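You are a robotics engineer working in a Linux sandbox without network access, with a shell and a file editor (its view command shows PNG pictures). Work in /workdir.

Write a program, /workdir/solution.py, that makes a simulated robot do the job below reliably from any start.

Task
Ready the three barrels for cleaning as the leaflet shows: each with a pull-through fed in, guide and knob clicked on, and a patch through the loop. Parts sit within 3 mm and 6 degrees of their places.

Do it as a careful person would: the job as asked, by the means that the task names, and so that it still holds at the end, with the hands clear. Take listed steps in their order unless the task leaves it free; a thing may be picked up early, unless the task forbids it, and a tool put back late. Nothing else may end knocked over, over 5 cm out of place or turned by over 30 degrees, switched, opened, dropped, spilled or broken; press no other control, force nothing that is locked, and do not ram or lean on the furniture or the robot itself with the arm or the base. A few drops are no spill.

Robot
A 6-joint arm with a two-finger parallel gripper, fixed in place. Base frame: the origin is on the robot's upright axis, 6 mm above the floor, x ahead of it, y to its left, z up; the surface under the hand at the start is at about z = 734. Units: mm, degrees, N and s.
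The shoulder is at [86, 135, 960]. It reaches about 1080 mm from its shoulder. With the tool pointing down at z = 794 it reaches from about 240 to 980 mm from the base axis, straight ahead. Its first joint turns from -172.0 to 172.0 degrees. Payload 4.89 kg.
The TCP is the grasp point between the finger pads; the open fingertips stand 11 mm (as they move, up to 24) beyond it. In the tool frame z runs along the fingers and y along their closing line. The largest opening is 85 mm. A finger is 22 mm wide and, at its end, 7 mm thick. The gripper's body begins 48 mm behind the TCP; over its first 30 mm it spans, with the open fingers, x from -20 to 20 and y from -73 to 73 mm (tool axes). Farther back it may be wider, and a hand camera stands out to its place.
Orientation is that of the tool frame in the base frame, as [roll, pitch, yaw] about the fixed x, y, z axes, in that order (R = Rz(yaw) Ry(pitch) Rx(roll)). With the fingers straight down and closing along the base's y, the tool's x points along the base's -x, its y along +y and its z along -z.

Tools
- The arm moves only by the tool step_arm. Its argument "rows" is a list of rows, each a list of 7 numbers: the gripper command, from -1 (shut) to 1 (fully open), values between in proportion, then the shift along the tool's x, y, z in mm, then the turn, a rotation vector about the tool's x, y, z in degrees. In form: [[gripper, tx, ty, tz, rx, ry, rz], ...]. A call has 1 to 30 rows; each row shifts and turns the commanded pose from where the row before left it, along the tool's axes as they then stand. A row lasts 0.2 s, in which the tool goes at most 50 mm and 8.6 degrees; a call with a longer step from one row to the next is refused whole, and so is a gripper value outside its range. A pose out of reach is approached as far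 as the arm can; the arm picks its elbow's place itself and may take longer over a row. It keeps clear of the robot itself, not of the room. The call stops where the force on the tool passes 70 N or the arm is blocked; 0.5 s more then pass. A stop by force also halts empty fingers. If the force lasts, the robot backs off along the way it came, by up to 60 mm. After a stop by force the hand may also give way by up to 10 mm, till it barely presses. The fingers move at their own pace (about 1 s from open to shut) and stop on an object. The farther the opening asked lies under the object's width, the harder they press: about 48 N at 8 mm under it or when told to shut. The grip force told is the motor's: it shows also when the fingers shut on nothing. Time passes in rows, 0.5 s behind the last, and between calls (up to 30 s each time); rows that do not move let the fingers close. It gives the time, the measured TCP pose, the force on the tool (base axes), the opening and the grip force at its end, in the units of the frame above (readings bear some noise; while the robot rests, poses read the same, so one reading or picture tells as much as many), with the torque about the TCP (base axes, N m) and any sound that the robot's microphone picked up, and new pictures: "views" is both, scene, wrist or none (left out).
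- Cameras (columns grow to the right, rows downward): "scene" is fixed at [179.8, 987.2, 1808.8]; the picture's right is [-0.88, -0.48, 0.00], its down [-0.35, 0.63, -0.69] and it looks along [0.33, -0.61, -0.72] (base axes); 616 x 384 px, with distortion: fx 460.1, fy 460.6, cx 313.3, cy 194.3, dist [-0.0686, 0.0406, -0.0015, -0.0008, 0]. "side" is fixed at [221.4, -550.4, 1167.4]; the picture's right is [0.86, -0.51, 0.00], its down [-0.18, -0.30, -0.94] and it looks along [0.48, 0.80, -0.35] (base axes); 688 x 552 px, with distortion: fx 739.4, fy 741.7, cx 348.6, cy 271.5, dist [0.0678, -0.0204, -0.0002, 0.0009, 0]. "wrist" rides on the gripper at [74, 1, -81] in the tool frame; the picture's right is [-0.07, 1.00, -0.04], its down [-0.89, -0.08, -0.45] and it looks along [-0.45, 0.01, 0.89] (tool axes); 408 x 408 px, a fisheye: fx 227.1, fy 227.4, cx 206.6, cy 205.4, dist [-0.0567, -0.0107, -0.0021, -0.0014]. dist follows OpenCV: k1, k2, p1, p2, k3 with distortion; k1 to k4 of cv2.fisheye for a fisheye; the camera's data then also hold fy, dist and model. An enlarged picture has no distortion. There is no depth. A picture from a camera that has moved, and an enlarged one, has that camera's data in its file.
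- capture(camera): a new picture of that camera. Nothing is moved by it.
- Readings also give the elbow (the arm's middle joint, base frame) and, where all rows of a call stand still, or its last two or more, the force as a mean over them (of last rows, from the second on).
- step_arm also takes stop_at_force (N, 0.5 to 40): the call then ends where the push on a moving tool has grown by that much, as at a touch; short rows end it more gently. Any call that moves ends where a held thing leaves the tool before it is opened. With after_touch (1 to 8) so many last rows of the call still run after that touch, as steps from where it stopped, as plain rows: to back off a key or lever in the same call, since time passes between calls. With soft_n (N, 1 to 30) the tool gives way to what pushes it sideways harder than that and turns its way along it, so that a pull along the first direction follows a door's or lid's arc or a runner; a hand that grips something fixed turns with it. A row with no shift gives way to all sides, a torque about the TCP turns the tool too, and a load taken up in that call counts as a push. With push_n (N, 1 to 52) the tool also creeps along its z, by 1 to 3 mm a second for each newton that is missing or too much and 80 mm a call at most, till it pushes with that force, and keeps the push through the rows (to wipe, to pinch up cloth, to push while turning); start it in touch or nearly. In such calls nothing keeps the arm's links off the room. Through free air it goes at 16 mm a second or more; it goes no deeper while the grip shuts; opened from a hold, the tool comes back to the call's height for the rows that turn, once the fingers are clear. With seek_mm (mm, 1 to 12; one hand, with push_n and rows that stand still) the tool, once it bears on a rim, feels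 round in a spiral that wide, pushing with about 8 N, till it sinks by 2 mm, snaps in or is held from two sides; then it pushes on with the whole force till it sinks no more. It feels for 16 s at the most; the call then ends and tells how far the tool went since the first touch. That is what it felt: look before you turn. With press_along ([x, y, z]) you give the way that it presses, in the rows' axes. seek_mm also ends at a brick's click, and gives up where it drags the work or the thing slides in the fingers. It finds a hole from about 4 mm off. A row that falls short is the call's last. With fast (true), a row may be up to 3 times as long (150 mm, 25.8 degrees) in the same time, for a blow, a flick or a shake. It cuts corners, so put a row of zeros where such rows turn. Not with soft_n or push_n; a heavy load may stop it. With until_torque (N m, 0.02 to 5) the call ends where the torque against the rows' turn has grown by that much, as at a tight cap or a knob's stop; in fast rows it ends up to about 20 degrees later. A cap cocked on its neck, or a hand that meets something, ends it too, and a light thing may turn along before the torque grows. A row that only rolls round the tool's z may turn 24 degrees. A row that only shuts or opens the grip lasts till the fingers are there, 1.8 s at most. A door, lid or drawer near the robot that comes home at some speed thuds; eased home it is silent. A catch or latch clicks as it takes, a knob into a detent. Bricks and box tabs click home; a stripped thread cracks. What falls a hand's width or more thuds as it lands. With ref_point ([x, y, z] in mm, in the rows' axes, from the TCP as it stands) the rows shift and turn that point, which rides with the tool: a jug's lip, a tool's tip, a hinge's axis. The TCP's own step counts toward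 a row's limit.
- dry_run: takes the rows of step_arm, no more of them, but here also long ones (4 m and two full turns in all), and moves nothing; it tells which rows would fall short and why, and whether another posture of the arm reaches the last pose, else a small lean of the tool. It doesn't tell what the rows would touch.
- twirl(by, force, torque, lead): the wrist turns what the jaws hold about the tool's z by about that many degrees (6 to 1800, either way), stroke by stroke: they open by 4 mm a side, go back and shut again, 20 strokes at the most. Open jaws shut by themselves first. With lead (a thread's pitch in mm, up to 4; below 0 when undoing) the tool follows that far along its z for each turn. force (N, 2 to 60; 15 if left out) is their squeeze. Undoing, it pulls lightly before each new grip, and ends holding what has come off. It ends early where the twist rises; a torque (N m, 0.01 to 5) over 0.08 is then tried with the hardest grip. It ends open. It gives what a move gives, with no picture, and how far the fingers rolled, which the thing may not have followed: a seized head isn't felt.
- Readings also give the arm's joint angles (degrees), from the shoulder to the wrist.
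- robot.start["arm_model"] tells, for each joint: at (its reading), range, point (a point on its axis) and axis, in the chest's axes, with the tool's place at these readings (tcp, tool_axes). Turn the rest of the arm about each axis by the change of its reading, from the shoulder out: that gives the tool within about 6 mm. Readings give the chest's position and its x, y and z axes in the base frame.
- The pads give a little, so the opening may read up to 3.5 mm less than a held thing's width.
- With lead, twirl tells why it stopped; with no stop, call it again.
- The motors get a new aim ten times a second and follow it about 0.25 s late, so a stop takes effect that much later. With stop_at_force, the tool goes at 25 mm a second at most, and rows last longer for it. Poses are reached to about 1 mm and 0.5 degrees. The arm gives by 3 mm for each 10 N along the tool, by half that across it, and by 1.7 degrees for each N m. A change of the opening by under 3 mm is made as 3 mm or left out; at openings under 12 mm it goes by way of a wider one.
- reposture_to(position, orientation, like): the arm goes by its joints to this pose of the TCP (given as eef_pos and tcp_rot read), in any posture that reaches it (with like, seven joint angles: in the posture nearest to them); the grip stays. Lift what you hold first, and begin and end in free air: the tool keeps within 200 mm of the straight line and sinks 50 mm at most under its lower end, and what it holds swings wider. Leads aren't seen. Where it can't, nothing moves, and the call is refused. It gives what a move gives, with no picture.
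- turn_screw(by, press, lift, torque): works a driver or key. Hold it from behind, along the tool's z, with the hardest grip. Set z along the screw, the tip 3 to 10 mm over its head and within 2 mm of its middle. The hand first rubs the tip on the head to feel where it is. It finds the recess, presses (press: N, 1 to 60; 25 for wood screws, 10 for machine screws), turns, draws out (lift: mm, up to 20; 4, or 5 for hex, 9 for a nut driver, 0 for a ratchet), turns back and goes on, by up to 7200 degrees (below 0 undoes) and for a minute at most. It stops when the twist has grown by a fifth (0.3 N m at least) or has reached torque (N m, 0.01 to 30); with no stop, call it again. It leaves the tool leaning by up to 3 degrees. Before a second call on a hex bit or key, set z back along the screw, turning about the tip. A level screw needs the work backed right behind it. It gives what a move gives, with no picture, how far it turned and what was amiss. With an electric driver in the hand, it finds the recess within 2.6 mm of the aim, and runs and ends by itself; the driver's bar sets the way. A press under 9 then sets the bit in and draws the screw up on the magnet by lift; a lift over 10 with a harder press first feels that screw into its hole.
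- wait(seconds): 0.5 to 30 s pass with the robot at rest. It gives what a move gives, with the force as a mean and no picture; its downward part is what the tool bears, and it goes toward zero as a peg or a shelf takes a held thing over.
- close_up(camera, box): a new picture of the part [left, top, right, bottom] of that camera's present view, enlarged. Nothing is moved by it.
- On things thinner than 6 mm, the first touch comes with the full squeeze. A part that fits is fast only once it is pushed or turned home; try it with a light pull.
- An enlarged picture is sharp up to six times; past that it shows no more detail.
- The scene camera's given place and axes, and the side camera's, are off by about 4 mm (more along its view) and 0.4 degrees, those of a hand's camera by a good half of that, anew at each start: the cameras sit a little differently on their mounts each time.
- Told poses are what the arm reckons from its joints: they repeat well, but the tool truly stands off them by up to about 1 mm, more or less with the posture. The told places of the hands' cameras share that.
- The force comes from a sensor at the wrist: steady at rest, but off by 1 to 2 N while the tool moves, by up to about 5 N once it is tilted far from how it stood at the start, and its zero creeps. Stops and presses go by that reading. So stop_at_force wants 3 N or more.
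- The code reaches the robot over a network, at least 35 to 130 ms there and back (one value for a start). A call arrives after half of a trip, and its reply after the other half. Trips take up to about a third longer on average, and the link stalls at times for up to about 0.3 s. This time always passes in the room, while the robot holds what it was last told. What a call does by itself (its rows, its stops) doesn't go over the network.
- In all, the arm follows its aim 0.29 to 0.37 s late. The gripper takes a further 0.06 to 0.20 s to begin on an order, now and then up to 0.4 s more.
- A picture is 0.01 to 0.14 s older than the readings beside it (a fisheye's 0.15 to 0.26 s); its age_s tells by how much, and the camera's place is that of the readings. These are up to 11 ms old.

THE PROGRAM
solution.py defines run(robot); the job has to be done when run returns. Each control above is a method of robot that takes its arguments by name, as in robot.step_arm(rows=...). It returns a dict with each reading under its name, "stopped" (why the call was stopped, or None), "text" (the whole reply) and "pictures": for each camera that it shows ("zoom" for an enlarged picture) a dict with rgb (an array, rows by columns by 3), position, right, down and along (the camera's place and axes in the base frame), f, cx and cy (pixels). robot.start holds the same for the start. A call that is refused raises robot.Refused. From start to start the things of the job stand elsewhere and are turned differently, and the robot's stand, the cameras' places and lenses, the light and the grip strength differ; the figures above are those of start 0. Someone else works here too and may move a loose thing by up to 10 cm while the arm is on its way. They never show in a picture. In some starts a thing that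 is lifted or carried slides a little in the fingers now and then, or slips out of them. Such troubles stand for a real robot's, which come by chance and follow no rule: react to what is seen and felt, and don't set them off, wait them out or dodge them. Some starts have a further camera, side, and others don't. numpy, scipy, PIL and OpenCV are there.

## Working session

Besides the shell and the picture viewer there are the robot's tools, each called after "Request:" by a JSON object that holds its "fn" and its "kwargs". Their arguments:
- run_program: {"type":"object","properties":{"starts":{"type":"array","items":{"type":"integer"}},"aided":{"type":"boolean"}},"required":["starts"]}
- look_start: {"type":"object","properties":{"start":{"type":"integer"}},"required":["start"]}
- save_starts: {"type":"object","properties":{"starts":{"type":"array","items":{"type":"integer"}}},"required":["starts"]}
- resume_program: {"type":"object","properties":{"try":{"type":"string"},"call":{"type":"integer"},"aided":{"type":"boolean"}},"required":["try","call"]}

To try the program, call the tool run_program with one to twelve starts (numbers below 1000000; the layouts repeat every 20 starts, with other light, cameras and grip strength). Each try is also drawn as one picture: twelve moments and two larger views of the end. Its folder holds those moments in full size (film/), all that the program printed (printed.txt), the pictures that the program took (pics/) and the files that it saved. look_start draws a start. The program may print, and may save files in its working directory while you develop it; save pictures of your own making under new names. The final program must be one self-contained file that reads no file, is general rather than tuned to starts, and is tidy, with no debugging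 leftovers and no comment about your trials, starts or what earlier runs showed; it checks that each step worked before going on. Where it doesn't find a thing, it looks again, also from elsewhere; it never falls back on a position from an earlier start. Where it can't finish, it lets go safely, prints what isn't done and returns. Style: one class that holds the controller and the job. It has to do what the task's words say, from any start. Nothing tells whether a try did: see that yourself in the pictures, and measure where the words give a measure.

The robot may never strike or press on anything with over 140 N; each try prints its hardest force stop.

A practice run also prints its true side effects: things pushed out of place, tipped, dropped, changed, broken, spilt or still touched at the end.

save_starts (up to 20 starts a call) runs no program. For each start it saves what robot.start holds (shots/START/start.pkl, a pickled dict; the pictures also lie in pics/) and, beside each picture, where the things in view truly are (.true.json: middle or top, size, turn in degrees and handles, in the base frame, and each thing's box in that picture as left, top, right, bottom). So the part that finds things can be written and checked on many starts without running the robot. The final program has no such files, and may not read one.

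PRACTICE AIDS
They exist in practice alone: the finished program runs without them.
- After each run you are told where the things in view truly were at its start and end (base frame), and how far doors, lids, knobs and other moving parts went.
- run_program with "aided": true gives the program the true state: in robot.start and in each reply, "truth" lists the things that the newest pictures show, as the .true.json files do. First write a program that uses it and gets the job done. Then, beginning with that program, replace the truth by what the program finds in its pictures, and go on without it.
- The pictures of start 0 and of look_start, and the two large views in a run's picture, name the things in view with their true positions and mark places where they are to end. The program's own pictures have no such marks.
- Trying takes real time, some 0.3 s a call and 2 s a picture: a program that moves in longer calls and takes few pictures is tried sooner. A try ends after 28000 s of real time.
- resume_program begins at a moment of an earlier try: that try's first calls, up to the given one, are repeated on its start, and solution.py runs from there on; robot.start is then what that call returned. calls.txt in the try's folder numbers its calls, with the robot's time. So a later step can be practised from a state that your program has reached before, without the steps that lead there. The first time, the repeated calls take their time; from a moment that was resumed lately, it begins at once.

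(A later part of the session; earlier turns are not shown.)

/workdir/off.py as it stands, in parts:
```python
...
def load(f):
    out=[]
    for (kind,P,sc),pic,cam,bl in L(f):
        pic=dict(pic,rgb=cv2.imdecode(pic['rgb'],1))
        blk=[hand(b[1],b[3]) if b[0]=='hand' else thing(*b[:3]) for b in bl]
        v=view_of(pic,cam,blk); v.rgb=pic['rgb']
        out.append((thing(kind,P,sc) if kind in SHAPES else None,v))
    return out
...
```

```bash
cd /workdir && cat src/a_geom.py && cat src/d_arm.py
```

```text
"""Ready three barrels for cleaning: barrels, guides, pull-throughs, knobs, patches, in the leaflet's order.

Poses are 4x4 matrices in the base frame (mm). Every part has its axis along its own x. Shapes are given at
their nominal size; the kit's true scale is measured on the stand. Things are found by colour and outline in the
wrist camera's pictures, and then placed exactly by fitting the edges of their shapes.
"""
from collections import Counter
from functools import cache
from itertools import cycle, product
from types import SimpleNamespace as Record

import cv2
import numpy as np
from scipy.spatial.transform import Rotation

X, Y, Z = np.eye(3)
inv, norm = np.linalg.inv, np.linalg.norm


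# ---------------------------------------------------------------- poses

def pose(position=(0, 0, 0), axes=np.eye(3)):
    result = np.eye(4)
    result[:3, :3], result[:3, 3] = axes, position
    return result


def turn(vector):
    """The rotation matrix of a rotation vector in degrees."""
    return Rotation.from_rotvec(vector, degrees=True).as_matrix()


def turn_vector(axes):
    return Rotation.from_matrix(axes).as_rotvec(degrees=True)


def apply(frame, points):
    return np.asarray(points, float) @ frame[:3, :3].T + frame[:3, 3]


def shifted(frame, by):
    return pose(frame[:3, 3] + by, frame[:3, :3])


def swung(frame, vector, pivot):
    """The frame, turned about a point."""
    rotation = turn(vector)
    return pose(pivot + rotation @ (frame[:3, 3] - pivot), rotation @ frame[:3, :3])


def unit(v):
    return v / np.maximum(norm(v, axis=-1, keepdims=True), 1e-9)


def heading(degrees):
    return turn(Z * degrees)[:, 0]


def heading_of(v):
    return np.degrees(np.arctan2(v[1], v[0]))


def angle(a, b):
    return np.degrees(np.arctan2(norm(np.cross(a, b)), np.dot(a, b)))


def axes_along(x, up=Z):
    """Axes with the given x, whose z is as near to up as it can be."""
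    x = unit(np.asarray(x, float))
    y = np.cross(up, x)
    y = unit(y if norm(y) > 1e-3 else np.cross(X, x))
    return np.column_stack([x, y, np.cross(x, y)])


# ---------------------------------------------------------------- shapes

def box(low, high, frame=np.eye(4)):
    low, high = np.minimum(low, high), np.maximum(low, high)
    return Record(frame=frame @ pose((low + high) / 2), half=(high - low) / 2, outer=None)


def turned(outer, inner=None, frame=np.eye(4)):
    """A solid of revolution about x, from (x, radius) points of its outside and of its hole."""
    return Record(frame=frame, outer=np.array(outer, float), inner=None if inner is None else np.array(inner, float))


def wire(a, b, radius):
    a, b = np.array(a, float), np.array(b, float)
    return turned([(0, radius), (norm(b - a), radius)], frame=pose(a, axes_along(b - a)))


def distance_to(solids, points):
    """About how far the points are outside the solids; below zero inside."""
    nearest = np.full(points.shape[:-1], np.inf)
    for solid in solids:
        local = (points - solid.frame[:3, 3]) @ solid.frame[:3, :3]
        if solid.outer is None:
            gap = (np.abs(local) - solid.half).max(-1)
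        else:
            x, radius = local[..., 0], np.hypot(local[..., 1], local[..., 2])
            ends = np.maximum(solid.outer[0, 0] - x, x - solid.outer[-1, 0])
            gap = np.maximum(radius - np.interp(x, *solid.outer.T), ends)
            if solid.inner is not None:
                gap = np.maximum(gap, np.interp(x, *solid.inner.T, left=-99, right=-99) - radius)
        nearest = np.minimum(nearest, gap)
    return nearest


def edges_of(solid, spacing):
    """Rows of point, tangent and signed radius. A radius marks the outline of a cylinder about that point."""
    def spread(low, high, least=3, most=24):
        count = int(np.clip((high - low) / spacing, least, most))
        return low + (np.arange(count) + 0.5) * (high - low) / count

    rows = []
    if solid.outer is None:
        for k, along in enumerate((X, Y, Z)):
            for signs in ((0, 1, 1), (0, 1, -1), (0, -1, 1), (0, -1, -1)):
                corner = solid.half * np.roll(signs, k)
                rows += [[*(corner + t * along), *along, 0] for t in spread(-solid.half[k], solid.half[k])]
    else:
        for (x0, r0), (x1, r1) in zip(solid.outer, solid.outer[1:]):
            if r0 == r1:
                rows += [[x, 0, 0, *X, r] for x in spread(x0, x1) for r in (r0, -r0)]
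        for x, r in [*solid.outer, *([] if solid.inner is None else solid.inner)]:
            if r > 1.5:
                for a in spread(0, 2 * np.pi * r, 16, 48) / r:
                    rows.append([x, r * np.cos(a), r * np.sin(a), 0, -np.sin(a), np.cos(a), 0])
    rows = np.array(rows)
    return np.column_stack([apply(solid.frame, rows[:, :3]), rows[:, 3:6] @ solid.frame[:3, :3].T, rows[:, 6]])


def shape(solids, spacing=1.5):
    edges = np.vstack([edges_of(solid, spacing) for solid in solids])
    return Record(solids=solids, edges=edges, low=edges[:, :3].min(0) - 1, high=edges[:, :3].max(0) + 1)


LANES = (52.9, 0, -52.9)
PLATE_TOP = 12
MUZZLE_X, FORK_X, POCKET_X, FUNNEL_X, CUP_X = -117.1, -86, 46.5, 100.7, 149.5
TIP_X, NECK_X, CRIMP_X, LOOP_X, END_X = -138, -118, 118, 138, 173.2
KNOB_HALF, KNOB_DEPTH = 16.5, 14
UPRIGHT = axes_along(Z)
LOOP = [(138, 0.8), (150, 7.2), (160, 9.6), (168, 7.6), (172.4, 2.6)]
LOOP = [(x, y, 0) for x, y in LOOP] + [(x, -y, 0) for x, y in LOOP[::-1]]
POCKETS = [box((POCKET_X - 20.1, y - 14, PLATE_TOP), (POCKET_X + 20.1, y + 14, 36.1)) for y in LANES]
FORKS = [box((FORK_X - 7.2, y - 12.8, PLATE_TOP), (FORK_X + 7.2, y + 12.8, 48.9)) for y in LANES]
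CUPS = [turned([(PLATE_TOP, 9.1), (32.7, 9.1)], [(30.6, 5.4), (32.7, 7.4)], pose((CUP_X, y, 0), UPRIGHT))
        for y in LANES]
FERRULE, CRIMP = turned([(-138, 1), (-137, 2), (-118, 2)]), turned([(118, 2.25), (138, 2.25)])
LEAFLET_SLOPE = 60
PANEL_LINES = [wire((x, 12.5, 0.8), (x, 274.5, 0.8), 0.8) for x in np.linspace(-201, 201, 5)]
PANEL_LINES += [wire((-201, y, 0.8), (201, y, 0.8), 0.8) for y in (12.5, 143.5)]
SHAPES = {
    'leaflet': shape([box((-210, 5.5, -3), (210, 302.5, 0)), *PANEL_LINES], 12),
    'stand': shape([box((-173, -73, 0), (173, 73, PLATE_TOP)), *POCKETS, *FORKS, *CUPS], 3),
    'barrel': shape([turned([(-100, 7), (100, 7)]), box((47.3, -10.2, -20), (79.9, 10.2, 10.1))]),
    'guide': shape([turned([(-14.4, 11.25), (14.4, 11.25)],
                           [(-14.4, 8.75), (-12.85, 7.2), (-3.4, 7.2), (-3.3, 3), (14.4, 9.4)])]),
    'pull-through': shape([FERRULE, wire(-118 * X, -94 * X, 1.5), wire(-94 * X, 118 * X, 1.5), CRIMP,
                           *[wire(a, b, 0.8) for a, b in zip(LOOP, LOOP[1:])]]),
    'knob': shape([turned([(-16.3, 8.1), (-13.25, 11.2), (16.3, 11.2)], [(13.15, 2.2), (16.3, 5.4)])]),
    'patch': shape([turned([(-25.8, 4.47), (25.8, 4.47)])]),
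}


def thing(kind, where, scale=1, form=None):
    """A shape at a pose. Its name stays with every changed copy of it.

    A loose part also bears the line of sight on which it was found, whether that sighting was a sure one, its rank in
    the order of picking, and the spots at which the fingertips have failed to get it.
    """
    return Record(name=object(), kind=kind, shape=form or SHAPES[kind], pose=where, scale=scale,
                  sight=Z, sure=True, rank=0, bad_spots=())


def changed(record, **fields):
    return Record(**{**vars(record), **fields})


def cropped(part, keep):
    """The part with only those of its edges that are marked."""
    return changed(part, shape=changed(part.shape, edges=part.shape.edges[keep]))


def frame_of(part):
    return part.pose @ np.diag([part.scale] * 3 + [1])


def clearance(things, points, limit=30):
    """How far each point is from the nearest of the things, up to the limit."""
    nearest = np.full(points.shape[:-1], float(limit))
    for other in things:
        local = apply(inv(frame_of(other)), points)
        near = ((local > other.shape.low - limit) & (local < other.shape.high + limit)).all(-1)
        if near.any():
            nearest[near] = np.minimum(nearest[near], distance_to(other.shape.solids, local[near]) * other.scale)
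    return nearest


def fingertip(opening):
    """How far the fingertips stand beyond the TCP; the fingers swing on links."""
    return -32.95 + np.sqrt(57.15 ** 2 - (opening / 2 - 4.9) ** 2)


@cache
def hand_shape(opening):
    """The camera and the two fingers with their links."""
    tip, half = fingertip(opening), opening / 2
    solids = [box((58, -25, -122), (108, 25, -78))]
    for s in (1, -1):
        solids += [box((-11, s * half, tip - 37.5), (11, s * (half + 7.5), tip)),
                   box((-8, s * (half + 7), tip - 45), (8, s * (half + 15), tip - 5)),
                   box((-18, s * half, -78), (18, s * (half + 16), tip - 39)),
                   box((-14, s * half, -100), (14, s * (half * 0.2 + 65), tip - 47))]
    return shape(solids, 4)


def hand(tool, opening):
    return thing('hand', tool, form=hand_shape(round(opening)))


def fingertips(tool, opening):
    return apply(tool, [(0, s * (opening / 2 + 4), fingertip(opening)) for s in (1, -1)])


def pads(tool, opening):
    """The bright sides of the finger pads, as a mark by which the camera sees where the tool is."""
    tip, half = fingertip(opening), opening / 2
    sides = [box((10.99, s * (half + 1.55), tip - 35.8), (11, s * (half + 6.7), tip - 2)) for s in (1, -1)]
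    return thing('pads', tool, form=shape(sides, 2))


# ---------------------------------------------------------------- the arm and its grasps

SHOULDER = np.array([60, 0, 960])
DOWN = np.diag([1.0, -1, -1])


def arm_state(tool):
    """How far the arm is stretched at that tool pose, and the angles of its first and last joint."""
    wrist = tool[:3, 3] - 242 * tool[:3, 2] - SHOULDER
    swivel = heading_of(wrist) - np.degrees(np.arcsin(134 / max(norm(wrist[:2]), 134)))
    bend = unit(np.cross(heading(swivel + 90), tool[:3, 2]))
    forearm = wrist + 100 * bend
    roll = np.degrees(np.arctan2(np.cross(bend, tool[:3, 0]) @ tool[:3, 2], bend @ tool[:3, 0]))
    return Record(stretch=np.hypot(forearm @ heading(swivel), forearm[2]), swivel=swivel, roll=roll)


def reachable(tool):
    state = arm_state(tool)
    return 250 < state.stretch < 803 and abs(state.roll) < 167


def within_reach(tool, pivot):
    """The pose, leant towards the robot and twisted about the pivot as little as it takes to reach it."""
    across = unit(np.cross(pivot - SHOULDER, Z))
    for lean in range(0, 50, 3):
        for twist in (0, 16, -16):
            candidate = swung(swung(tool, Z * twist, pivot), across * lean, pivot)
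            if reachable(candidate):
                return candidate
    raise Mishap('a place is out of reach')


def workable(tool):
    """Whether the arm reaches the pose, and can come and go there."""
    return all(reachable(shifted(tool, by)) for by in (0 * Z, 70 * Z, 20 * tool[:3, 0], -20 * tool[:3, 0]))


def about_axis(axis, tool):
    """A tool pose given in the frame axis, rolled about that frame's x as little as it takes to reach it."""
    for degrees in sorted(range(-44, 45, 4), key=abs):
        if workable(rolled(axis, degrees) @ tool):
            return rolled(axis, degrees) @ tool
    raise Mishap('a place on the stand is out of reach')


def lean_and_yaw(tool):
    lean = unit(np.cross(tool[:3, 2], Z)) * angle(-Z, tool[:3, 2])
    return lean, heading_of(turn(-lean) @ tool[:3, 0])


def path(start, goal, step):
    """Poses along the straight way to the goal, turning the way round that the wrist allows."""
    (lean, yaw), (end_lean, end_yaw) = lean_and_yaw(start), lean_and_yaw(goal)
    before, after = arm_state(start), arm_state(goal)
    by_joints = after.swivel - after.roll - before.swivel + before.roll
    sweep = by_joints + (end_yaw - yaw - by_joints + 180) % 360 - 180
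    way = goal[:3, 3] - start[:3, 3]
    count = int(max(norm(way) / step, (abs(sweep) + norm(end_lean - lean)) / 8)) + 1
    return [pose(start[:3, 3] + t * way, turn(lean + t * (end_lean - lean)) @ turn(Z * (yaw + t * sweep)) @ DOWN)
            for t in np.arange(1, count + 1) / count]


def rolled(frame, degrees):
    return frame @ pose(axes=turn(X * degrees))


def roll_of(frame):
    return np.degrees(np.arctan2(frame[2, 1], frame[2, 2]))


def tilt_of(tools):
    return np.degrees(np.arccos(np.clip(-tools[..., 2, 2], -1, 1)))


def points_of(part):
    return apply(frame_of(part), part.shape.edges[:, :3])


def centred(in_hand, grip):
    """A part's pose in the tool's frame once the pads have closed on the point grip of its axis."""
    axis, point = in_hand[:3, 0], apply(in_hand, X * grip)
    return shifted(swung(in_hand, np.degrees(np.cross(axis, unit(axis * (1, 0, 1)))), point), -Y * point[1])


ROLLS = np.array([rolled(np.eye(4), degrees) for degrees in range(0, 360, 4)])
PITCHES = (0, 10, -10, 20, -20, 35, -35, 45, -45, 55, -55, 80, -80, 90, -90)
```

```bash
cd /workdir && cat c11.py dev.py mk.sh && ls runs | tail -20 && cat > c12.py <<'EOF'
import pickle,glob,numpy as np
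np.set_printoptions(precision=1,suppress=True,linewidth=220)
for f in sorted(glob.glob('runs/073_*/D.pkl')):
    D=pickle.load(open(f,'rb')); print(f,len(D))
    for d in D:
        if abs(d['late'][0])<12: print('  ',d['tag'],'%4.0f'%d['before'][0],d['P'],'held',d['held'],'F',d['F'],'after',d['after'],'late',d['late'][[0,5]])
EOF
python c12.py
```

```text
import pickle,glob,sys,numpy as np
np.set_printoptions(precision=1,suppress=True,linewidth=220)
for f in sorted(glob.glob('runs/%s_*/D.pkl'%sys.argv[1])):
    D=pickle.load(open(f,'rb'))
    for tag in sorted({d['tag'] for d in D}):
        print(f[5:17],tag,' '.join('%.0f'%d['after'][0]+('>%.0f(%d)'%(d['late'][0],d['late'][5]) if abs(d['after'][0])<12 else '') for d in D if d['tag']==tag))


# ================================================================ development harness
import pickle, time, traceback, os
np.set_printoptions(precision=1, suppress=True, linewidth=200)
NAMES={'stand':'cleaning stand','barrel':'pistol barrel','pull-through':'pull-through','guide':'bore guide','knob':'pull knob','patch':'rolled patch'}
LOG=open('log.txt','w'); MOV=open('moves.txt','w'); DEV=Record(calls=0,pics=0,truth=None,n=0,clock=0,fits=[],cands=[],rev=[],drop=None)
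def log(*a):
    print('%3d %4.0f'%(DEV.calls,DEV.clock),*a,file=LOG,flush=True)
class Spy:
    def __init__(s,r): s.r=r; s.start=r.start; s.Refused=r.Refused
    def __getattr__(s,n):
        def f(**k):
            o=getattr(s.r,n)(**k); DEV.calls+=1; DEV.clock=o.get('clock',DEV.clock); DEV.last=o
            if o.get('truth'): DEV.truth=o['truth']
            if n=='close_up': DEV.pics+=1
            if 'joint angles' in o:
                T=pose(o['eef_pos'],Rotation.from_euler('xyz',o['tcp_rot'],degrees=True).as_matrix()); a=arm_state(T); j=o['joint angles']
                if abs(a.roll-j[-1])>3 or abs(a.swivel-j[0])>3: log('   IK?',j,a)
            if 'eef_pos' in o: print(DEV.calls,o['eef_pos'],o['tcp_rot'],'F',o.get('mean force',o['force']),'M',o['moment'],'w',o['grip_width'],o['grip_force'],len(k.get('rows',[])),k.get('stop_at_force',''),file=MOV,flush=True)
            if o.get('stopped'): log('   STOP',o['stopped'][:60],'of',len(k.get('rows',[])),o['force'])
            for l in o['text'].split('\n'):
                if 'heard' in l or 'short' in l: log('   ',l[:150],o['force'])
            return o
        return f
_view_of=view_of
def view_of(picture,camera,blockers):
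    v=_view_of(picture,camera,blockers); v.rgb=picture['rgb']; return v
_fit=fit
def fit(sightings,spread):
    q,m=_fit(sightings,spread); DEV.fits.append((m,sightings(q))); return q,m
def sheet(name,pairs):
    ims=[]
    for part,v in pairs:
        im=v.rgb.copy(); p,t=visible_edges(part,v)
        for u in np.rint(project(v,apply(frame_of(part),p))).astype(int): im[u[1],u[0]]=(255,0,255)
        ims.append(cv2.resize(im,(408,408)))
    DEV.n+=1; f='d%03d_%s'%(DEV.n,name)
    if ims: cv2.imwrite(f+'.png',np.hstack(ims)[...,::-1])
    lite=lambda t:(t.kind,t.pose,t.scale)
    pickle.dump([(lite(p),dict(rgb=cv2.imencode('.png',v.rgb)[1],f=v.f,cx=v.centre[0],cy=v.centre[1]),v.camera,[lite(b)+(2*b.shape.solids[b.kind=='hand'].frame[1,3]-7.5,) for b in v.blockers if b.name is not p.name]) for p,v in pairs],open(f+'.pkl','wb'))
    return f
def err(p):
    T=[t for t in DEV.truth or [] if t['name']==NAMES[p.kind]]
    if not T: return ''
    c=apply(frame_of(p),{'barrel':(0,0,-5),'pull-through':(18,0,0),'stand':(0,0,24.5)}.get(p.kind,(0,0,0)))
    return 'err %s'%min((c-t['centre'] for t in T),key=norm)
def short(P): return '%s %s'%(P[:3,3],turn_vector(P[:3,:3]))
class Dev(Job):
    def find_stand(s):
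        r=super().find_stand(); log('stand',short(s.stand.pose),'%.3f %.2f'%(s.stand.scale,s.stand.match)); return r
    def calibrate(s):
        DEV.fits=[]; m=s.mount
        try: super().calibrate()
        finally: log('calib',short(s.stand.pose),'%.3f'%s.scale,'%.2f %.2f'%(DEV.fits[0][0],max(f[0] for f in DEV.fits[1:])),short(inv(m)@s.mount),err(s.stand),sheet('cal',DEV.fits[0][1]+max(DEV.fits[1:],key=lambda f:f[0])[1]))
    def take_stock(s,kinds,*a,**k):
        super().take_stock(kinds,*a,**k)
        for kind in kinds: log('stock',kind,*['%s %.2f'%(p.pose[:3,3],p.match) for p in s.loose if p.kind==kind])
    def inspect(s,part,*a,**k):
        DEV.fits=[]; r=super().inspect(part,*a,**k); m,pr=max(DEV.fits,key=lambda f:f[0]); p=r or (pr[0][0] if pr else part)
        log('glance' if k.get('afar') else 'inspect',part.kind,p.pose[:3,3],'%.2f/%d'%(r.match if r else -m,len(DEV.fits)),'by',short(inv(part.pose)@p.pose),err(p),sheet('ins',pr)); return r
    def follow_stand(s,lane,x):
        DEV.fits=[]; P=s.stand.pose; r=super().follow_stand(lane,x)
        log(' lane',r,*['%.2f'%f[0] for f in DEV.fits],short(inv(P)@s.stand.pose),*(['barrel',(inv(s.goal('barrel',lane))@s.placed['barrel',lane].pose)[:2,3]] if ('barrel',lane) in s.placed else []),sheet('lane',sum((f[1] for f in DEV.fits[-2:]),[]))); return r
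    def see_rod(s,lane,low,*a):
        DEV.fits=[]; r=super().see_rod(lane,low,*a); m,pr=max(DEV.fits,key=lambda f:f[0]); E=s.error_of(ROD,lane)
        log(' tip' if low<0 else ' loop',r,'%.2f'%m,E[:3,3],'roll %.0f'%roll_of(E),err(s.placed[ROD,lane]),'knob %s'%(inv(s.goal('knob',lane))@s.carried(s.tool).pose)[:3,3] if s.held else '',sheet('rod',pr)); return r
    def see_neck(s,lane):
        r=super().see_neck(lane); log(' neck %.1f'%r,err(s.placed[ROD,lane]),'knob %s'%(inv(s.goal('knob',lane))@s.carried(s.tool).pose)[:3,3] if s.held else ''); return r
    def see_knob(s,lane):
        r=super().see_knob(lane); log(' knob depth %.1f'%r,'%.2f'%s.placed['knob',lane].match,short(s.error_of('knob',lane))); return r
    def knob_aside(s,lane):
        DEV.fits=[]; r=super().knob_aside(lane); log('ASIDE',lane,'%.2f'%r,'m %.2f'%DEV.fits[0][0],'bore %.2f'%(inv(s.nominal('knob',lane))@s.goal('knob',lane))[1,3],'tilt %.0f'%tilt_of(s.tool),err(DEV.fits[0][1][0][0]),sheet('aside',DEV.fits[0][1])); return r
    def review(s):
        DEV.rev=[]; n=len(s.done); super().review(); log('REVIEW',n,'->',len(s.done),*['%d/%.1f'%(100*a,b) for a,b in DEV.rev])
    def lay_open(s,part): log(' lay_open'); return super().lay_open(part)
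    def report(s,m): log('MISHAP',m); print(DEV.calls,m)
    def confirm(s,kind,lane):
        super().confirm(kind,lane); log('AT',kind,lane,short(s.error_of(kind,lane)))
    def see_held(s,in_hand,*a):
        DEV.fits=[]; R=super().see_held(in_hand,*a); r=R.in_hand; wide=a[0][0]>1
        log(' wide' if wide else ' held','%.2f'%R.match,'SLID' if R.moved and a[0][1]>1 else '','w',s.width,(r-in_hand)[:3,3],turn_vector(r[:3,:3]@in_hand[:3,:3].T),err(s.carried(s.tool)),'' if wide else sheet('held',DEV.fits[0][1])); return R
    def plan_grasp(s,part,goal,**k):
        t=time.process_time(); g=super().plan_grasp(part,goal,**k)
        if g is None: log(' no grasp for roll %.0f -> %.0f  %.1fs'%(roll_of(part.pose),roll_of(goal),time.process_time()-t)); return g
        r=part.pose@g.on_part; log(' grasp','skew %.1f'%g.skew if g.skew else '',(inv(r)@part.pose)[:3,3],'tilt %.0f j6 %.0f room %.1f open %.0f back %.1f roll %.0f -> %.0f  %.1fs'%(tilt_of(r),arm_state(r).roll,s.room(r,g.opening),g.opening,g.back,roll_of(part.pose),roll_of(goal),time.process_time()-t)); return g
    def install(s,kind,lane):
        log('=====',kind,lane)
        lite=lambda t:(t.kind,t.pose,t.scale)
        pickle.dump(dict(mount=s.mount,white=s.white,opening=s.opening,lens=s.lens,stand=lite(s.stand),loose=[lite(p) for p in s.loose],placed={k:lite(p) for k,p in s.placed.items()},done=s.done,laid_out=[lite(p) for p in s.laid_out]),open('state%d.pkl'%DEV.calls,'wb'))
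        return super().install(kind,lane)
def resumed(robot,path):
    S=pickle.load(open('/workdir/runs/'+path,'rb')); r=Spy(robot); r.start=dict(r.start); r.start['pictures']={'wrist':S['lens']}
    if 'eef_pos' not in r.start: r.start.update({k:v for k,v in r.wait(seconds=0.5).items() if k!='pictures'})
    s=Dev(r); s.mount,s.white,s.opening=S['mount'],S['white'],S['opening']
    s.stand=thing(*S['stand']); s.loose=[changed(thing(*p),match=.8) for p in S['loose']]; s.placed={k:thing(*p) for k,p in S['placed'].items()}
    s.done=S.get('done',set(s.placed)); import glob; d=os.path.dirname('/workdir/runs/'+path)
    s.laid_out=[thing(*p) for p in S.get('laid_out') or pickle.load(open(min(glob.glob(d+'/state*'),key=lambda f:int(f.split('state')[1][:-4])),'rb'))['loose']]
    for p in s.loose: p.rank=-s.astray(p)
    return s
def truth(s,*kinds):
    s.robot.capture(camera='scene')
    return [np.array([*t['centre'],t['turn'] if 'turn' in t else 0]) for k in kinds for t in DEV.truth if t['name']==NAMES[k]]
def main(robot):
    s=Dev(Spy(robot)); s.run(); final(s)
def final(s):
    for lane in s.lanes():
        k=s.inspect(s.placed['knob',lane]); log('END',lane,(inv(s.nominal('knob',lane))@k.pose)[:3,3])
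def run(robot):
    t=time.time()
    try: main(robot)
    except Exception as e: log(traceback.format_exc()); print('EXC',repr(e))
    print('calls',DEV.calls,'pics',DEV.pics,'real %.0f cpu %.0f'%(time.time()-t,time.process_time()))
#!/bin/bash
cd /workdir; if [ "$1" = clean ]; then cat src/[a-e]_*.py > solution.py; else cat src/[a-e]_*.py dev.py "$@" > solution.py; fi; python3 -m py_compile solution.py && wc -l solution.py
068_start222
068_start223
068_start224
068_start225
068_start226
069_start227
069_start228
069_start229
069_start230
069_start231
069_start238
070_start170
071_start170
072_start170
073_start221
073_start223
073_start224
073_start227
073_start229
073_start238
runs/073_start221/D.pkl 62
   bare  -22 [0.8 0.4 0.6] held [-2.   0.8  1.9  0.  -1.3  5.  12.1] F [ 0.5 -0.8  1. ] after [-6.1  0.3  1.1 -0.3 -0.1  7.   3.1] late [-6.2  7. ]
   bare  -22 [ 1.2  0.5 -0.2] held [-2.3 -0.4  1.8  0.1 -0.8  7.  -8.9] F [-0.1  0.6  0.9] after [-5.2 -0.6  1.1 -0.4 -0.1  7.   5.1] late [-3.  7.]
   knob  -24 [0.8 0.6 0.5] held [ -0.9   0.4   0.6   0.   -1.    5.  -74. ] F [-0.2  0.7  2.9] after [-7.   0.7  0.4 -0.2 -0.5  7.   2. ] late [-7.1  7. ]
   knob  -22 [0.6 0.2 3.9] held [ 5.1  0.3  0.   0.1 -0.3  6.  -2.9] F [0.7 1.2 0.7] after [ 8.7  0.6  0.1 -0.  -0.3  7.  -1.9] late [9.7 7. ]
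   knob  -22 [ 0.4 -0.7  0.3] held [ -3.2   0.5   1.2  -0.   -2.4   5.  -23.9] F [1.3 0.9 4.2] after [-9.  -0.3  0.9 -0.1 -0.3  9.   2.1] late [-9.1  9. ]
   knob   -9 [-1.1  0.5 -0.1] held [-2.7  0.9 -0.3  0.1 -1.4  7.  10.1] F [0.1 0.4 0.5] after [-7.7  1.2 -0.8  0.1 -0.5  7.   2.1] late [-5.5  7. ]
   knob  -22 [-0.   0.1 -1.7] held [-16.8   1.3   0.2  -0.1   0.1   7.    3. ] F [ 0.6 -0.3  1.5] after [-4.3  0.3  0.4 -0.  -0.3  7.   3. ] late [-4.8  7. ]
   knob  -23 [ 0.5 -0.7  2.7] held [ 0.   0.7  0.8 -0.1 -1.   5.   0.1] F [0.8 2.1 3.5] after [-6.9  0.7 -0.3 -0.1 -0.7  9.   2.1] late [-7.  9.]
   knob  -22 [ 0.5 -0.3  1.6] held [-12.    0.8  -0.   -0.1  -0.2   5.    1.1] F [0.8 1.2 2.3] after [-2.1 -0.6  0.6 -0.1 -0.5  7.   6.1] late [-2.4  7. ]
runs/073_start223/D.pkl 62
   bare  -22 [ 0.2 -0.8  3.1] held [-0.1  1.1  0.1  0.1 -2.   5.   0.8] F [0.1 1.  4.8] after [ 0.2  1.1 -0.7  0.  -0.1  6.  -4.2] late [1.2 6. ]
   bare    1 [ 0.3 -0.2  1.3] held [  0.1   1.1   0.3   0.1  -1.3   6.  -11.2] F [-0.  -0.1  1. ] after [  1.    1.   -0.6   0.2  -0.    6.  -26.2] late [-6.3  6. ]
   bare  -22 [-1.  -0.5  1.2] held [ -3.4   1.2  -0.9   0.3  -2.    6.  -17.2] F [-0.   1.2  3. ] after [-4.7  0.8 -1.7  0.1 -0.4  8.   2.8] late [-9.7  8. ]
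   bare  -10 [0.  0.3 1.8] held [ 2.9  0.9 -0.6  0.3 -1.1  8.   4.8] F [0.2 0.2 0. ] after [ 3.5  0.6 -1.3  0.   0.1  8.  -2.2] late [4.6 8. ]
   bare    4 [-0.5 -0.3  1.9] held [-0.1  0.8 -0.6  0.  -1.7  4.  -0.2] F [-0.4  1.7  3.8] after [-2.6  0.7 -1.3  0.1 -0.5  6.   8.8] late [-1.2  6. ]
   knob  -21 [ 1.   0.6 -1.1] held [-3.   0.3  1.6  0.2 -1.1  8.   5.8] F [-0.4 -0.3  0.4] after [ 1.7  1.3  1.2  0.4 -0.2  8.   2.8] late [-2.3  8. ]
   knob  -22 [ 0.8 -0.4 -2. ] held [-4.9  0.2  1.  -0.1 -1.6  7.   2.8] F [0.3 0.  3.6] after [-4.2  0.4  0.4  0.1 -0.5  8.   1.8] late [-4.6  8. ]
   knob   -5 [-0.1  0.6  0.1] held [-5.1 -0.2  0.6  0.2 -1.4  6.   0.8] F [0.1 0.2 0.4] after [-2.3  0.4  0.   0.1 -0.   8.   2.8] late [-6.5  8. ]
   knob   -6 [ 0.9 -1.  -1.9] held [-7.1  0.6  1.1  0.1 -1.5  8.   1.8] F [ 0.5 -0.6  1.2] after [-1.9  0.5  0.3  0.  -0.1  8.   1.8] late [-2.6  8. ]
   knob  -22 [0.2 0.1 3.7] held [-0.1  0.9  0.4  0.  -1.6  5.   1.8] F [0.3 0.5 3.5] after [ 2.7  0.7 -0.6  0.1 -0.1  6.  -4.2] late [1.7 6. ]
   knob   21 [ 0.6 -0.6  3.5] held [ 1.2  0.9  1.1  0.2 -0.5  6.  -8.2] F [0.5 0.1 0.1] after [  0.1   1.1  -0.4   0.1  -0.1   6.  -10.2] late [0.8 6. ]
   knob  -22 [ 0.5 -0.1  0.1] held [-2.   1.1  0.9  0.1 -1.6  6.  11.8] F [-0.5 -0.1  1.5] after [-4.2  1.2  0.2  0.  -0.1  6.   5.8] late [-2.3  6. ]
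   knob   17 [-0.9  0.3  2.2] held [ 3.1  0.5 -0.3  0.4 -1.4  7.  -8.1] F [ 0.   0.9 -0.2] after [-3.3  1.  -1.   0.3  0.3  7.  -3.1] late [-0.5  7. ]
   knob  -21 [-0.6 -0.4  2.7] held [ -2.4   0.8  -0.6   0.3  -2.    5.  -48.1] F [0.4 0.4 5. ] after [-12.4   0.5  -1.    0.4  -0.    8.    0.9] late [-11.2   8. ]
runs/073_start224/D.pkl 62
   bare   21 [-1.   0.2 -0.1] held [ 4.7 -0.5 -0.6  0.5 -1.9  6.   0.5] F [-0.3  0.2  0.1] after [ 4.  -0.4 -1.3  0.1 -0.5  8.  -1.5] late [4.9 8. ]
   bare  -22 [ 1.   0.4 -1.7] held [-2.   0.1  0.3 -0.1  0.3  6.   3.5] F [0.5 0.6 1.5] after [-1.9  0.   0.4  0.  -0.1  6.   5.5] late [-1.9  6. ]
   knob  -22 [0.6 0.6 4. ] held [ 4.3 -0.3  0.2  0.1  0.3  6.   2.5] F [0.6 0.4 0.1] after [-6.4  0.4  0.4  0.   0.   8.   2.5] late [-7.4  8. ]
   knob   21 [ 0.5  0.4 -0.3] held [ 3.5  0.2 -0.1  0.3 -2.1  6.   1.5] F [-0.6 -0.  -0.2] after [-4.3  0.1  0.3  0.1 -0.3  7.   3.5] late [-3.7  7. ]
runs/073_start227/D.pkl 62
   bare  -23 [0.3 0.2 3.6] held [ 0.2  1.3  0.5 -0.  -0.3  5.  -2.6] F [ 0.6 -0.8  1.8] after [ 3.7  1.1  0.1 -0.  -0.2  8.  -2.6] late [7.8 8. ]
   bare  -16 [-0.3 -0.2  4. ] held [-1.1  0.8 -0.5  0.3 -2.3  5.  -4.7] F [ 0.6 -0.9  0.9] after [ 5.4  0.  -1.  -0.4 -0.5  6.  -7.7] late [2.4 6. ]
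   knob   23 [ 1.  -0.7  3.5] held [ 4.9  0.6  1.3 -0.   0.1  8.   3.4] F [-0.   0.1 -0.6] after [ 7.2  0.   0.8 -0.1  0.1  9.  -1.6] late [7.5 9. ]
   knob  -23 [-0.  -0.1 -2.8] held [-4.5  0.6  0.1  0.  -0.5  7.  -3.6] F [ 0.1 -0.7  1.5] after [-1.8  0.3 -0.1 -0.1 -0.5  8.   3.4] late [-4.2  8. ]
   knob  -23 [ 0.7 -0.6 -3.4] held [-6.1  1.1  0.4 -0.1 -0.4  7.  -0.6] F [ 1.1 -0.3  2.8] after [-9.3  0.9  0.1 -0.  -0.6 10.   1.4] late [-10.4  10. ]
   knob  -23 [-0.8 -0.1  2.9] held [-1.1  1.  -0.6  0.3 -2.6  5.   2.4] F [1.7 1.  4.3] after [-3.7  0.6 -1.3 -0.1 -1.   8.   2.4] late [-4.  8.]
   knob  -24 [ 0.8 -1.  -3.8] held [-7.2  0.5  0.6 -0.1 -0.7 11.  -7.6] F [ 1.7 -1.   4.1] after [-8.8 -0.2 -0.  -0.  -0.6  9.   1.4] late [-9.8  9. ]
   knob  -23 [1.2 0.5 1.1] held [-1.5  0.6  1.  -0.2  0.6  7.  13.4] F [ 0.3 -1.1  0.7] after [-2.2  0.6  0.9 -0.1 -0.5  7.   5.4] late [-2.7  7. ]
   knob  -23 [ 1.1 -1.1 -3.3] held [-5.   0.8  0.9 -0.3 -0.6  6.  -0.6] F [ 0.5 -1.1  3.8] after [-4.   0.6  0.4 -0.  -0.6  8.   2.4] late [-4.2  8. ]
   knob  -23 [ 1.1  0.5 -0.3] held [-4.3  0.3  1.   0.1  0.1  7.   3.4] F [ 0.6 -1.1  1.4] after [-4.1  0.2  0.7 -0.  -0.2  7.   3.4] late [-3.9  7. ]
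runs/073_start229/D.pkl 62
   bare  -22 [-0.3 -0.6  2.4] held [  1.4  -0.    0.4   0.1  -0.7   5.  -13.8] F [ 0.2 -0.1  6.4] after [-0.5  0.  -0.4  0.1 -0.5  7.  -6.8] late [-0.3  7. ]
   knob  -22 [-1.1 -1.1  2.9] held [ 3.1 -0.1 -0.9 -0.3 -0.3  6.  -4.8] F [ 1.1 -0.   5.8] after [-0.8  0.5 -1.5  0.5 -0.3  7.  -3.8] late [3.5 7. ]
   knob  -22 [ 1.  -0.5 -0.2] held [ -0.7   0.9   0.9  -0.2  -0.4   5.  -13.9] F [0.6 0.  4.4] after [-7.1  0.4  0.9  0.  -0.   9.   2.1] late [-6.5  9. ]
   knob  -22 [0.6 0.3 1. ] held [-0.7 -0.7  0.5  0.  -0.7  6.  17.2] F [1.  0.3 1.5] after [-8.2 -0.6  0.5 -0.1 -0.4  9.   2.2] late [-7.2  9. ]
   knob  -22 [-0.4 -0.4  3. ] held [ 1.9  0.4 -0.6  0.   0.1  6.  -4.8] F [0.1 0.4 5.2] after [ 3.8  0.1 -0.8 -0.3 -0.1  7.  -6.8] late [0.7 7. ]
   knob    4 [ 0.7 -0.3  1.6] held [-2.2  0.3  0.   0.1 -0.1  7.   8.1] F [-0.5 -0.5 -0.2] after [-2.3 -0.1  0.   0.  -0.4  7.   6.1] late [-2.2  7. ]
   knob   24 [0.  0.2 1.6] held [ 5.7  0.6 -0.2  0.3 -0.3  7.   1.1] F [-0.3 -0.8  1.3] after [-5.2  0.4  0.2 -0.  -0.4  7.   3.1] late [-4.1  7. ]
   knob   -4 [1.  0.4 0. ] held [-5.7 -0.8  0.3  0.1  1.6  7.   1.1] F [-0.2 -0.  -0.6] after [ 1.4 -0.3 -0.5 -0.  -0.4  7.  -6.9] late [-1.8  7. ]
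   knob   -2 [ 0.7 -0.7  2.2] held [ 6.2  0.7  0.2  0.1 -0.8  7.   0.1] F [-0.5  0.6  3.4] after [-3.7  0.8 -0.4  0.2 -0.5  7.   8.1] late [-1.8  7. ]
   knob  -22 [ 1.2 -0.1 -1. ] held [-2.2  0.1  0.5 -0.1  1.1  5.   2.2] F [ 0.7 -0.6  2.2] after [-6.3  0.1  0.5 -0.2 -0.4  7.   2.2] late [-6.2  7. ]
   knob   -6 [ 0.8 -0.7  1. ] held [-0.3 -0.2  0.2 -0.1  0.7  5.  17.2] F [ 0.8 -1.   5.7] after [-2.4 -0.2  0.1 -0.  -0.6  7.   6.2] late [-3.8  7. ]
   knob   -4 [-0.8 -0.9  0.1] held [ 2.2  0.7 -1.2  0.  -0.3  6.  -6.8] F [-0.2  1.1  4.4] after [ 4.1  0.5 -1.7 -0.5 -0.6  7.  -7.8] late [1.3 7. ]
   knob    1 [ 0.9 -0.   0.8] held [-0.4  0.1  0.2 -0.1  0.9  5.  15.2] F [-0.3  0.4  2.3] after [-7.2  0.3  0.4 -0.2 -0.4  8.   2.2] late [-7.7  8. ]
   knob  -23 [ 1.1  0.5 -2.7] held [-3.4 -0.5  1.  -0.   0.8  8.   5.2] F [-0.2  0.3  0.4] after [-5.6 -0.5  0.5 -0.2 -0.4  7.   3.2] late [-4.8  7. ]
runs/073_start238/D.pkl 62
   bare  -23 [ 1.  -0.2 -0.7] held [-5.7  0.5  1.2  0.1 -0.5  7.   2.5] F [-0.1 -0.5 -0.2] after [-4.   0.6  1.   0.  -0.2  7.   2.5] late [-5.7  7. ]
   knob  -23 [ 0.8 -0.7 -3.2] held [-3.9  0.8  1.   0.1 -0.6  7.   4.5] F [-1.2 -0.8  1.9] after [-4.9  0.9  0.8 -0.  -0.4  7.   1.5] late [-4.2  7. ]
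   knob  -23 [ 0.4  0.4 -1.2] held [-1.8 -0.1  0.6  0.1 -0.7  6.  11.5] F [-0.3  0.2  0.4] after [-3.1  0.1  0.4 -0.1 -0.4  6.   8.5] late [-0.8  6. ]
   knob   -1 [1.1 0.6 2.2] held [-4.6 -0.2  1.3  0.2 -0.6  8.   4.5] F [ 0.4 -0.6  0.2] after [-8.1 -0.   0.7 -0.  -0.4  9.   1.5] late [-7.3  9. ]
```

```bash
cd /workdir && cat > c12.py <<'EOF'
import pickle,glob,numpy as np,cv2
np.set_printoptions(precision=1,suppress=True,linewidth=220)
R=[]
for f in sorted(glob.glob('runs/073_*/D.pkl')):
    for d in pickle.load(open(f,'rb')):
        T=d['T']; r=np.degrees(np.arctan2(T[2,1],T[2,2]))
        R.append([int(f[14:17]),np.sign(r),d['before'][0],*d['P'],*d['held'][[0,2]],d['F'][2],d['late'][0],d['late'][2]])
R=np.array(R); print('sides',{(a,b) for a,b in R[:,:2]})
ok=abs(R[:,9])<12
for y0,y1 in ((-1.2,-.7),(-.7,-.2),(-.2,.3),(.3,.7),(.7,1.21)):
    print('dy',y0,y1,end=' | ')
    for z0,z1 in ((-1.2,-.6),(-.6,0.1),(0.1,.61)):
        for r0,r1 in ((-4,-1.3),(-1.3,1.3),(1.3,4.1)):
            m=(R[:,3]>=y0)&(R[:,3]<y1)&(R[:,4]>=z0)&(R[:,4]<z1)&(R[:,5]>=r0)&(R[:,5]<r1)
            print('%d/%d/%d'%((R[m,9]<-12).sum(),ok[m].sum(),(R[m,9]>12).sum()),end='  ')
        print(end=' | ')
    print()
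print(R[(R[:,3]>.6)&(R[:,4]>0)])
EOF
python c12.py
```

```text
sides {(np.float64(221.0), np.float64(1.0)), (np.float64(227.0), np.float64(1.0)), (np.float64(238.0), np.float64(1.0)), (np.float64(223.0), np.float64(1.0)), (np.float64(229.0), np.float64(1.0)), (np.float64(224.0), np.float64(1.0))}
dy -1.2 -0.7 | 8/0/0  9/1/1  8/1/0   | 8/0/0  10/1/1  8/1/0   | 4/0/0  5/2/0  4/1/0   | 
dy -0.7 -0.2 | 14/0/0  6/0/0  5/1/2   | 7/0/0  9/0/1  5/4/0   | 10/0/0  11/0/1  2/0/0   | 
dy -0.2 0.3 | 9/0/0  10/0/0  7/1/0   | 17/1/1  3/0/0  4/1/0   | 8/1/3  2/1/1  3/3/2   | 
dy 0.3 0.7 | 7/0/0  6/1/0  6/1/0   | 8/1/0  5/2/0  1/2/2   | 3/0/0  2/3/0  3/2/2   | 
dy 0.7 1.21 | 11/4/0  6/1/1  5/2/3   | 3/1/0  3/4/2  3/1/7   | 6/2/1  4/7/0  2/1/6   | 
[[221.    1.  -22.2   0.8   0.4   0.6  -2.    1.9   1.   -6.2   1. ]
 [221.    1.  -22.2   1.2   0.5  -0.2  -2.3   1.8   0.9  -3.    1.1]
 [221.    1.  -24.2   0.8   0.6   0.5  -0.9   0.6   2.9  -7.1   0.4]
 [221.    1.  -22.4   0.8   0.2  -0.   -0.5   0.4  -0.2 -22.2   1.3]
 [221.    1.  -21.9   1.    0.2   2.1   2.8   1.1   0.3  23.   -0. ]
 [223.    1.   20.2   0.8   0.3   2.    3.7   0.4  -0.2  17.4   0.1]
 [223.    1.  -21.    1.    0.6  -1.1  -3.    1.6   0.4  -2.3   1.1]
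 [223.    1.  -22.    0.7   0.2  -3.9  -6.6   0.7   2.2 -21.6   0.4]
 [223.    1.    5.5   1.1   0.4   2.8  -0.9   1.3   0.3  20.6  -0.1]
 [223.    1.  -21.3   0.8   0.4  -0.6  -2.7   0.8   0.6 -21.    0.7]
 [223.    1.  -11.2   1.    0.3   3.7   2.7   1.4   1.   22.    0.5]
 [223.    1.  -21.6   0.8   0.2  -1.3  -4.9   0.7   2.8 -21.2   0.8]
 [224.    1.  -22.2   1.    0.4  -1.7  -2.    0.3   1.5  -1.9   0.4]
 [224.    1.  -22.2   0.9   0.2  -3.8  -4.3   0.5   0.3 -21.7   1.3]
 [224.    1.  -49.4   0.9   0.6  -3.3 -48.6   1.7   0.2 -48.3   1.4]
 [227.    1.  -22.5   1.1   0.5   2.6   0.3   0.9   1.4  25.    0.3]
 [227.    1.  -23.    1.2   0.5   1.1  -1.5   1.    0.7  -2.7   0.9]
 [227.    1.  -22.9   1.2   0.2  -3.9  -3.9   0.9   0.5 -15.3   1.4]
 [227.    1.  -15.3   0.8   0.1  -2.   -5.4   0.7   0.4 -22.5   0.8]
 [227.    1.  -23.2   0.9   0.4   0.3  -0.5   0.9   1.4 -22.6   1.2]
 [227.    1.   -4.2   0.8   0.1  -2.6  -7.3   1.4   0.1 -22.3   1. ]
 [227.    1.  -22.7   0.7   0.4   2.    1.1   0.5   1.  -22.6   1.4]
 [227.    1.  -23.    1.1   0.5  -0.3  -4.3   1.    1.4  -3.9   0.6]
 [229.    1.  -21.7   0.7   0.4  -3.  -17.   -1.    0.  -22.    0.4]
 [229.    1.  -21.6   1.2   0.    3.6   2.    1.3   0.7  23.6   0.5]
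 [229.    1.  -22.    0.7   0.2  -1.2  -4.2   0.5   1.3 -21.7   0.9]
 [229.    1.  -22.3   0.6   0.3   1.   -0.7   0.5   1.5  -7.2   0.4]
 [229.    1.  -22.3   1.    0.    2.3   2.1   0.7   0.   24.5  -0. ]
 [229.    1.   -4.1   1.    0.4   0.   -5.7   0.3  -0.6  -1.8  -0.5]
 [229.    1.   -1.8   1.1   0.6   2.5   3.    1.2   0.8  23.6  -0.3]
 [229.    1.  -22.5   1.1   0.5  -2.7  -3.4   1.    0.4  -4.8   0.3]
 [229.    1.   -4.8   1.1   0.5  -3.  -17.2   0.6   0.   18.9   0.3]
 [238.    1.  -22.5   0.7   0.4   0.9  -4.4   1.3  -0.4 -22.    1.5]
 [238.    1.   -0.8   1.1   0.6   2.2  -4.6   1.3   0.2  -7.3   0.7]
 [238.    1.  -22.3   0.8   0.5   3.4  -2.    1.2   0.3 -21.8   2.2]]
```

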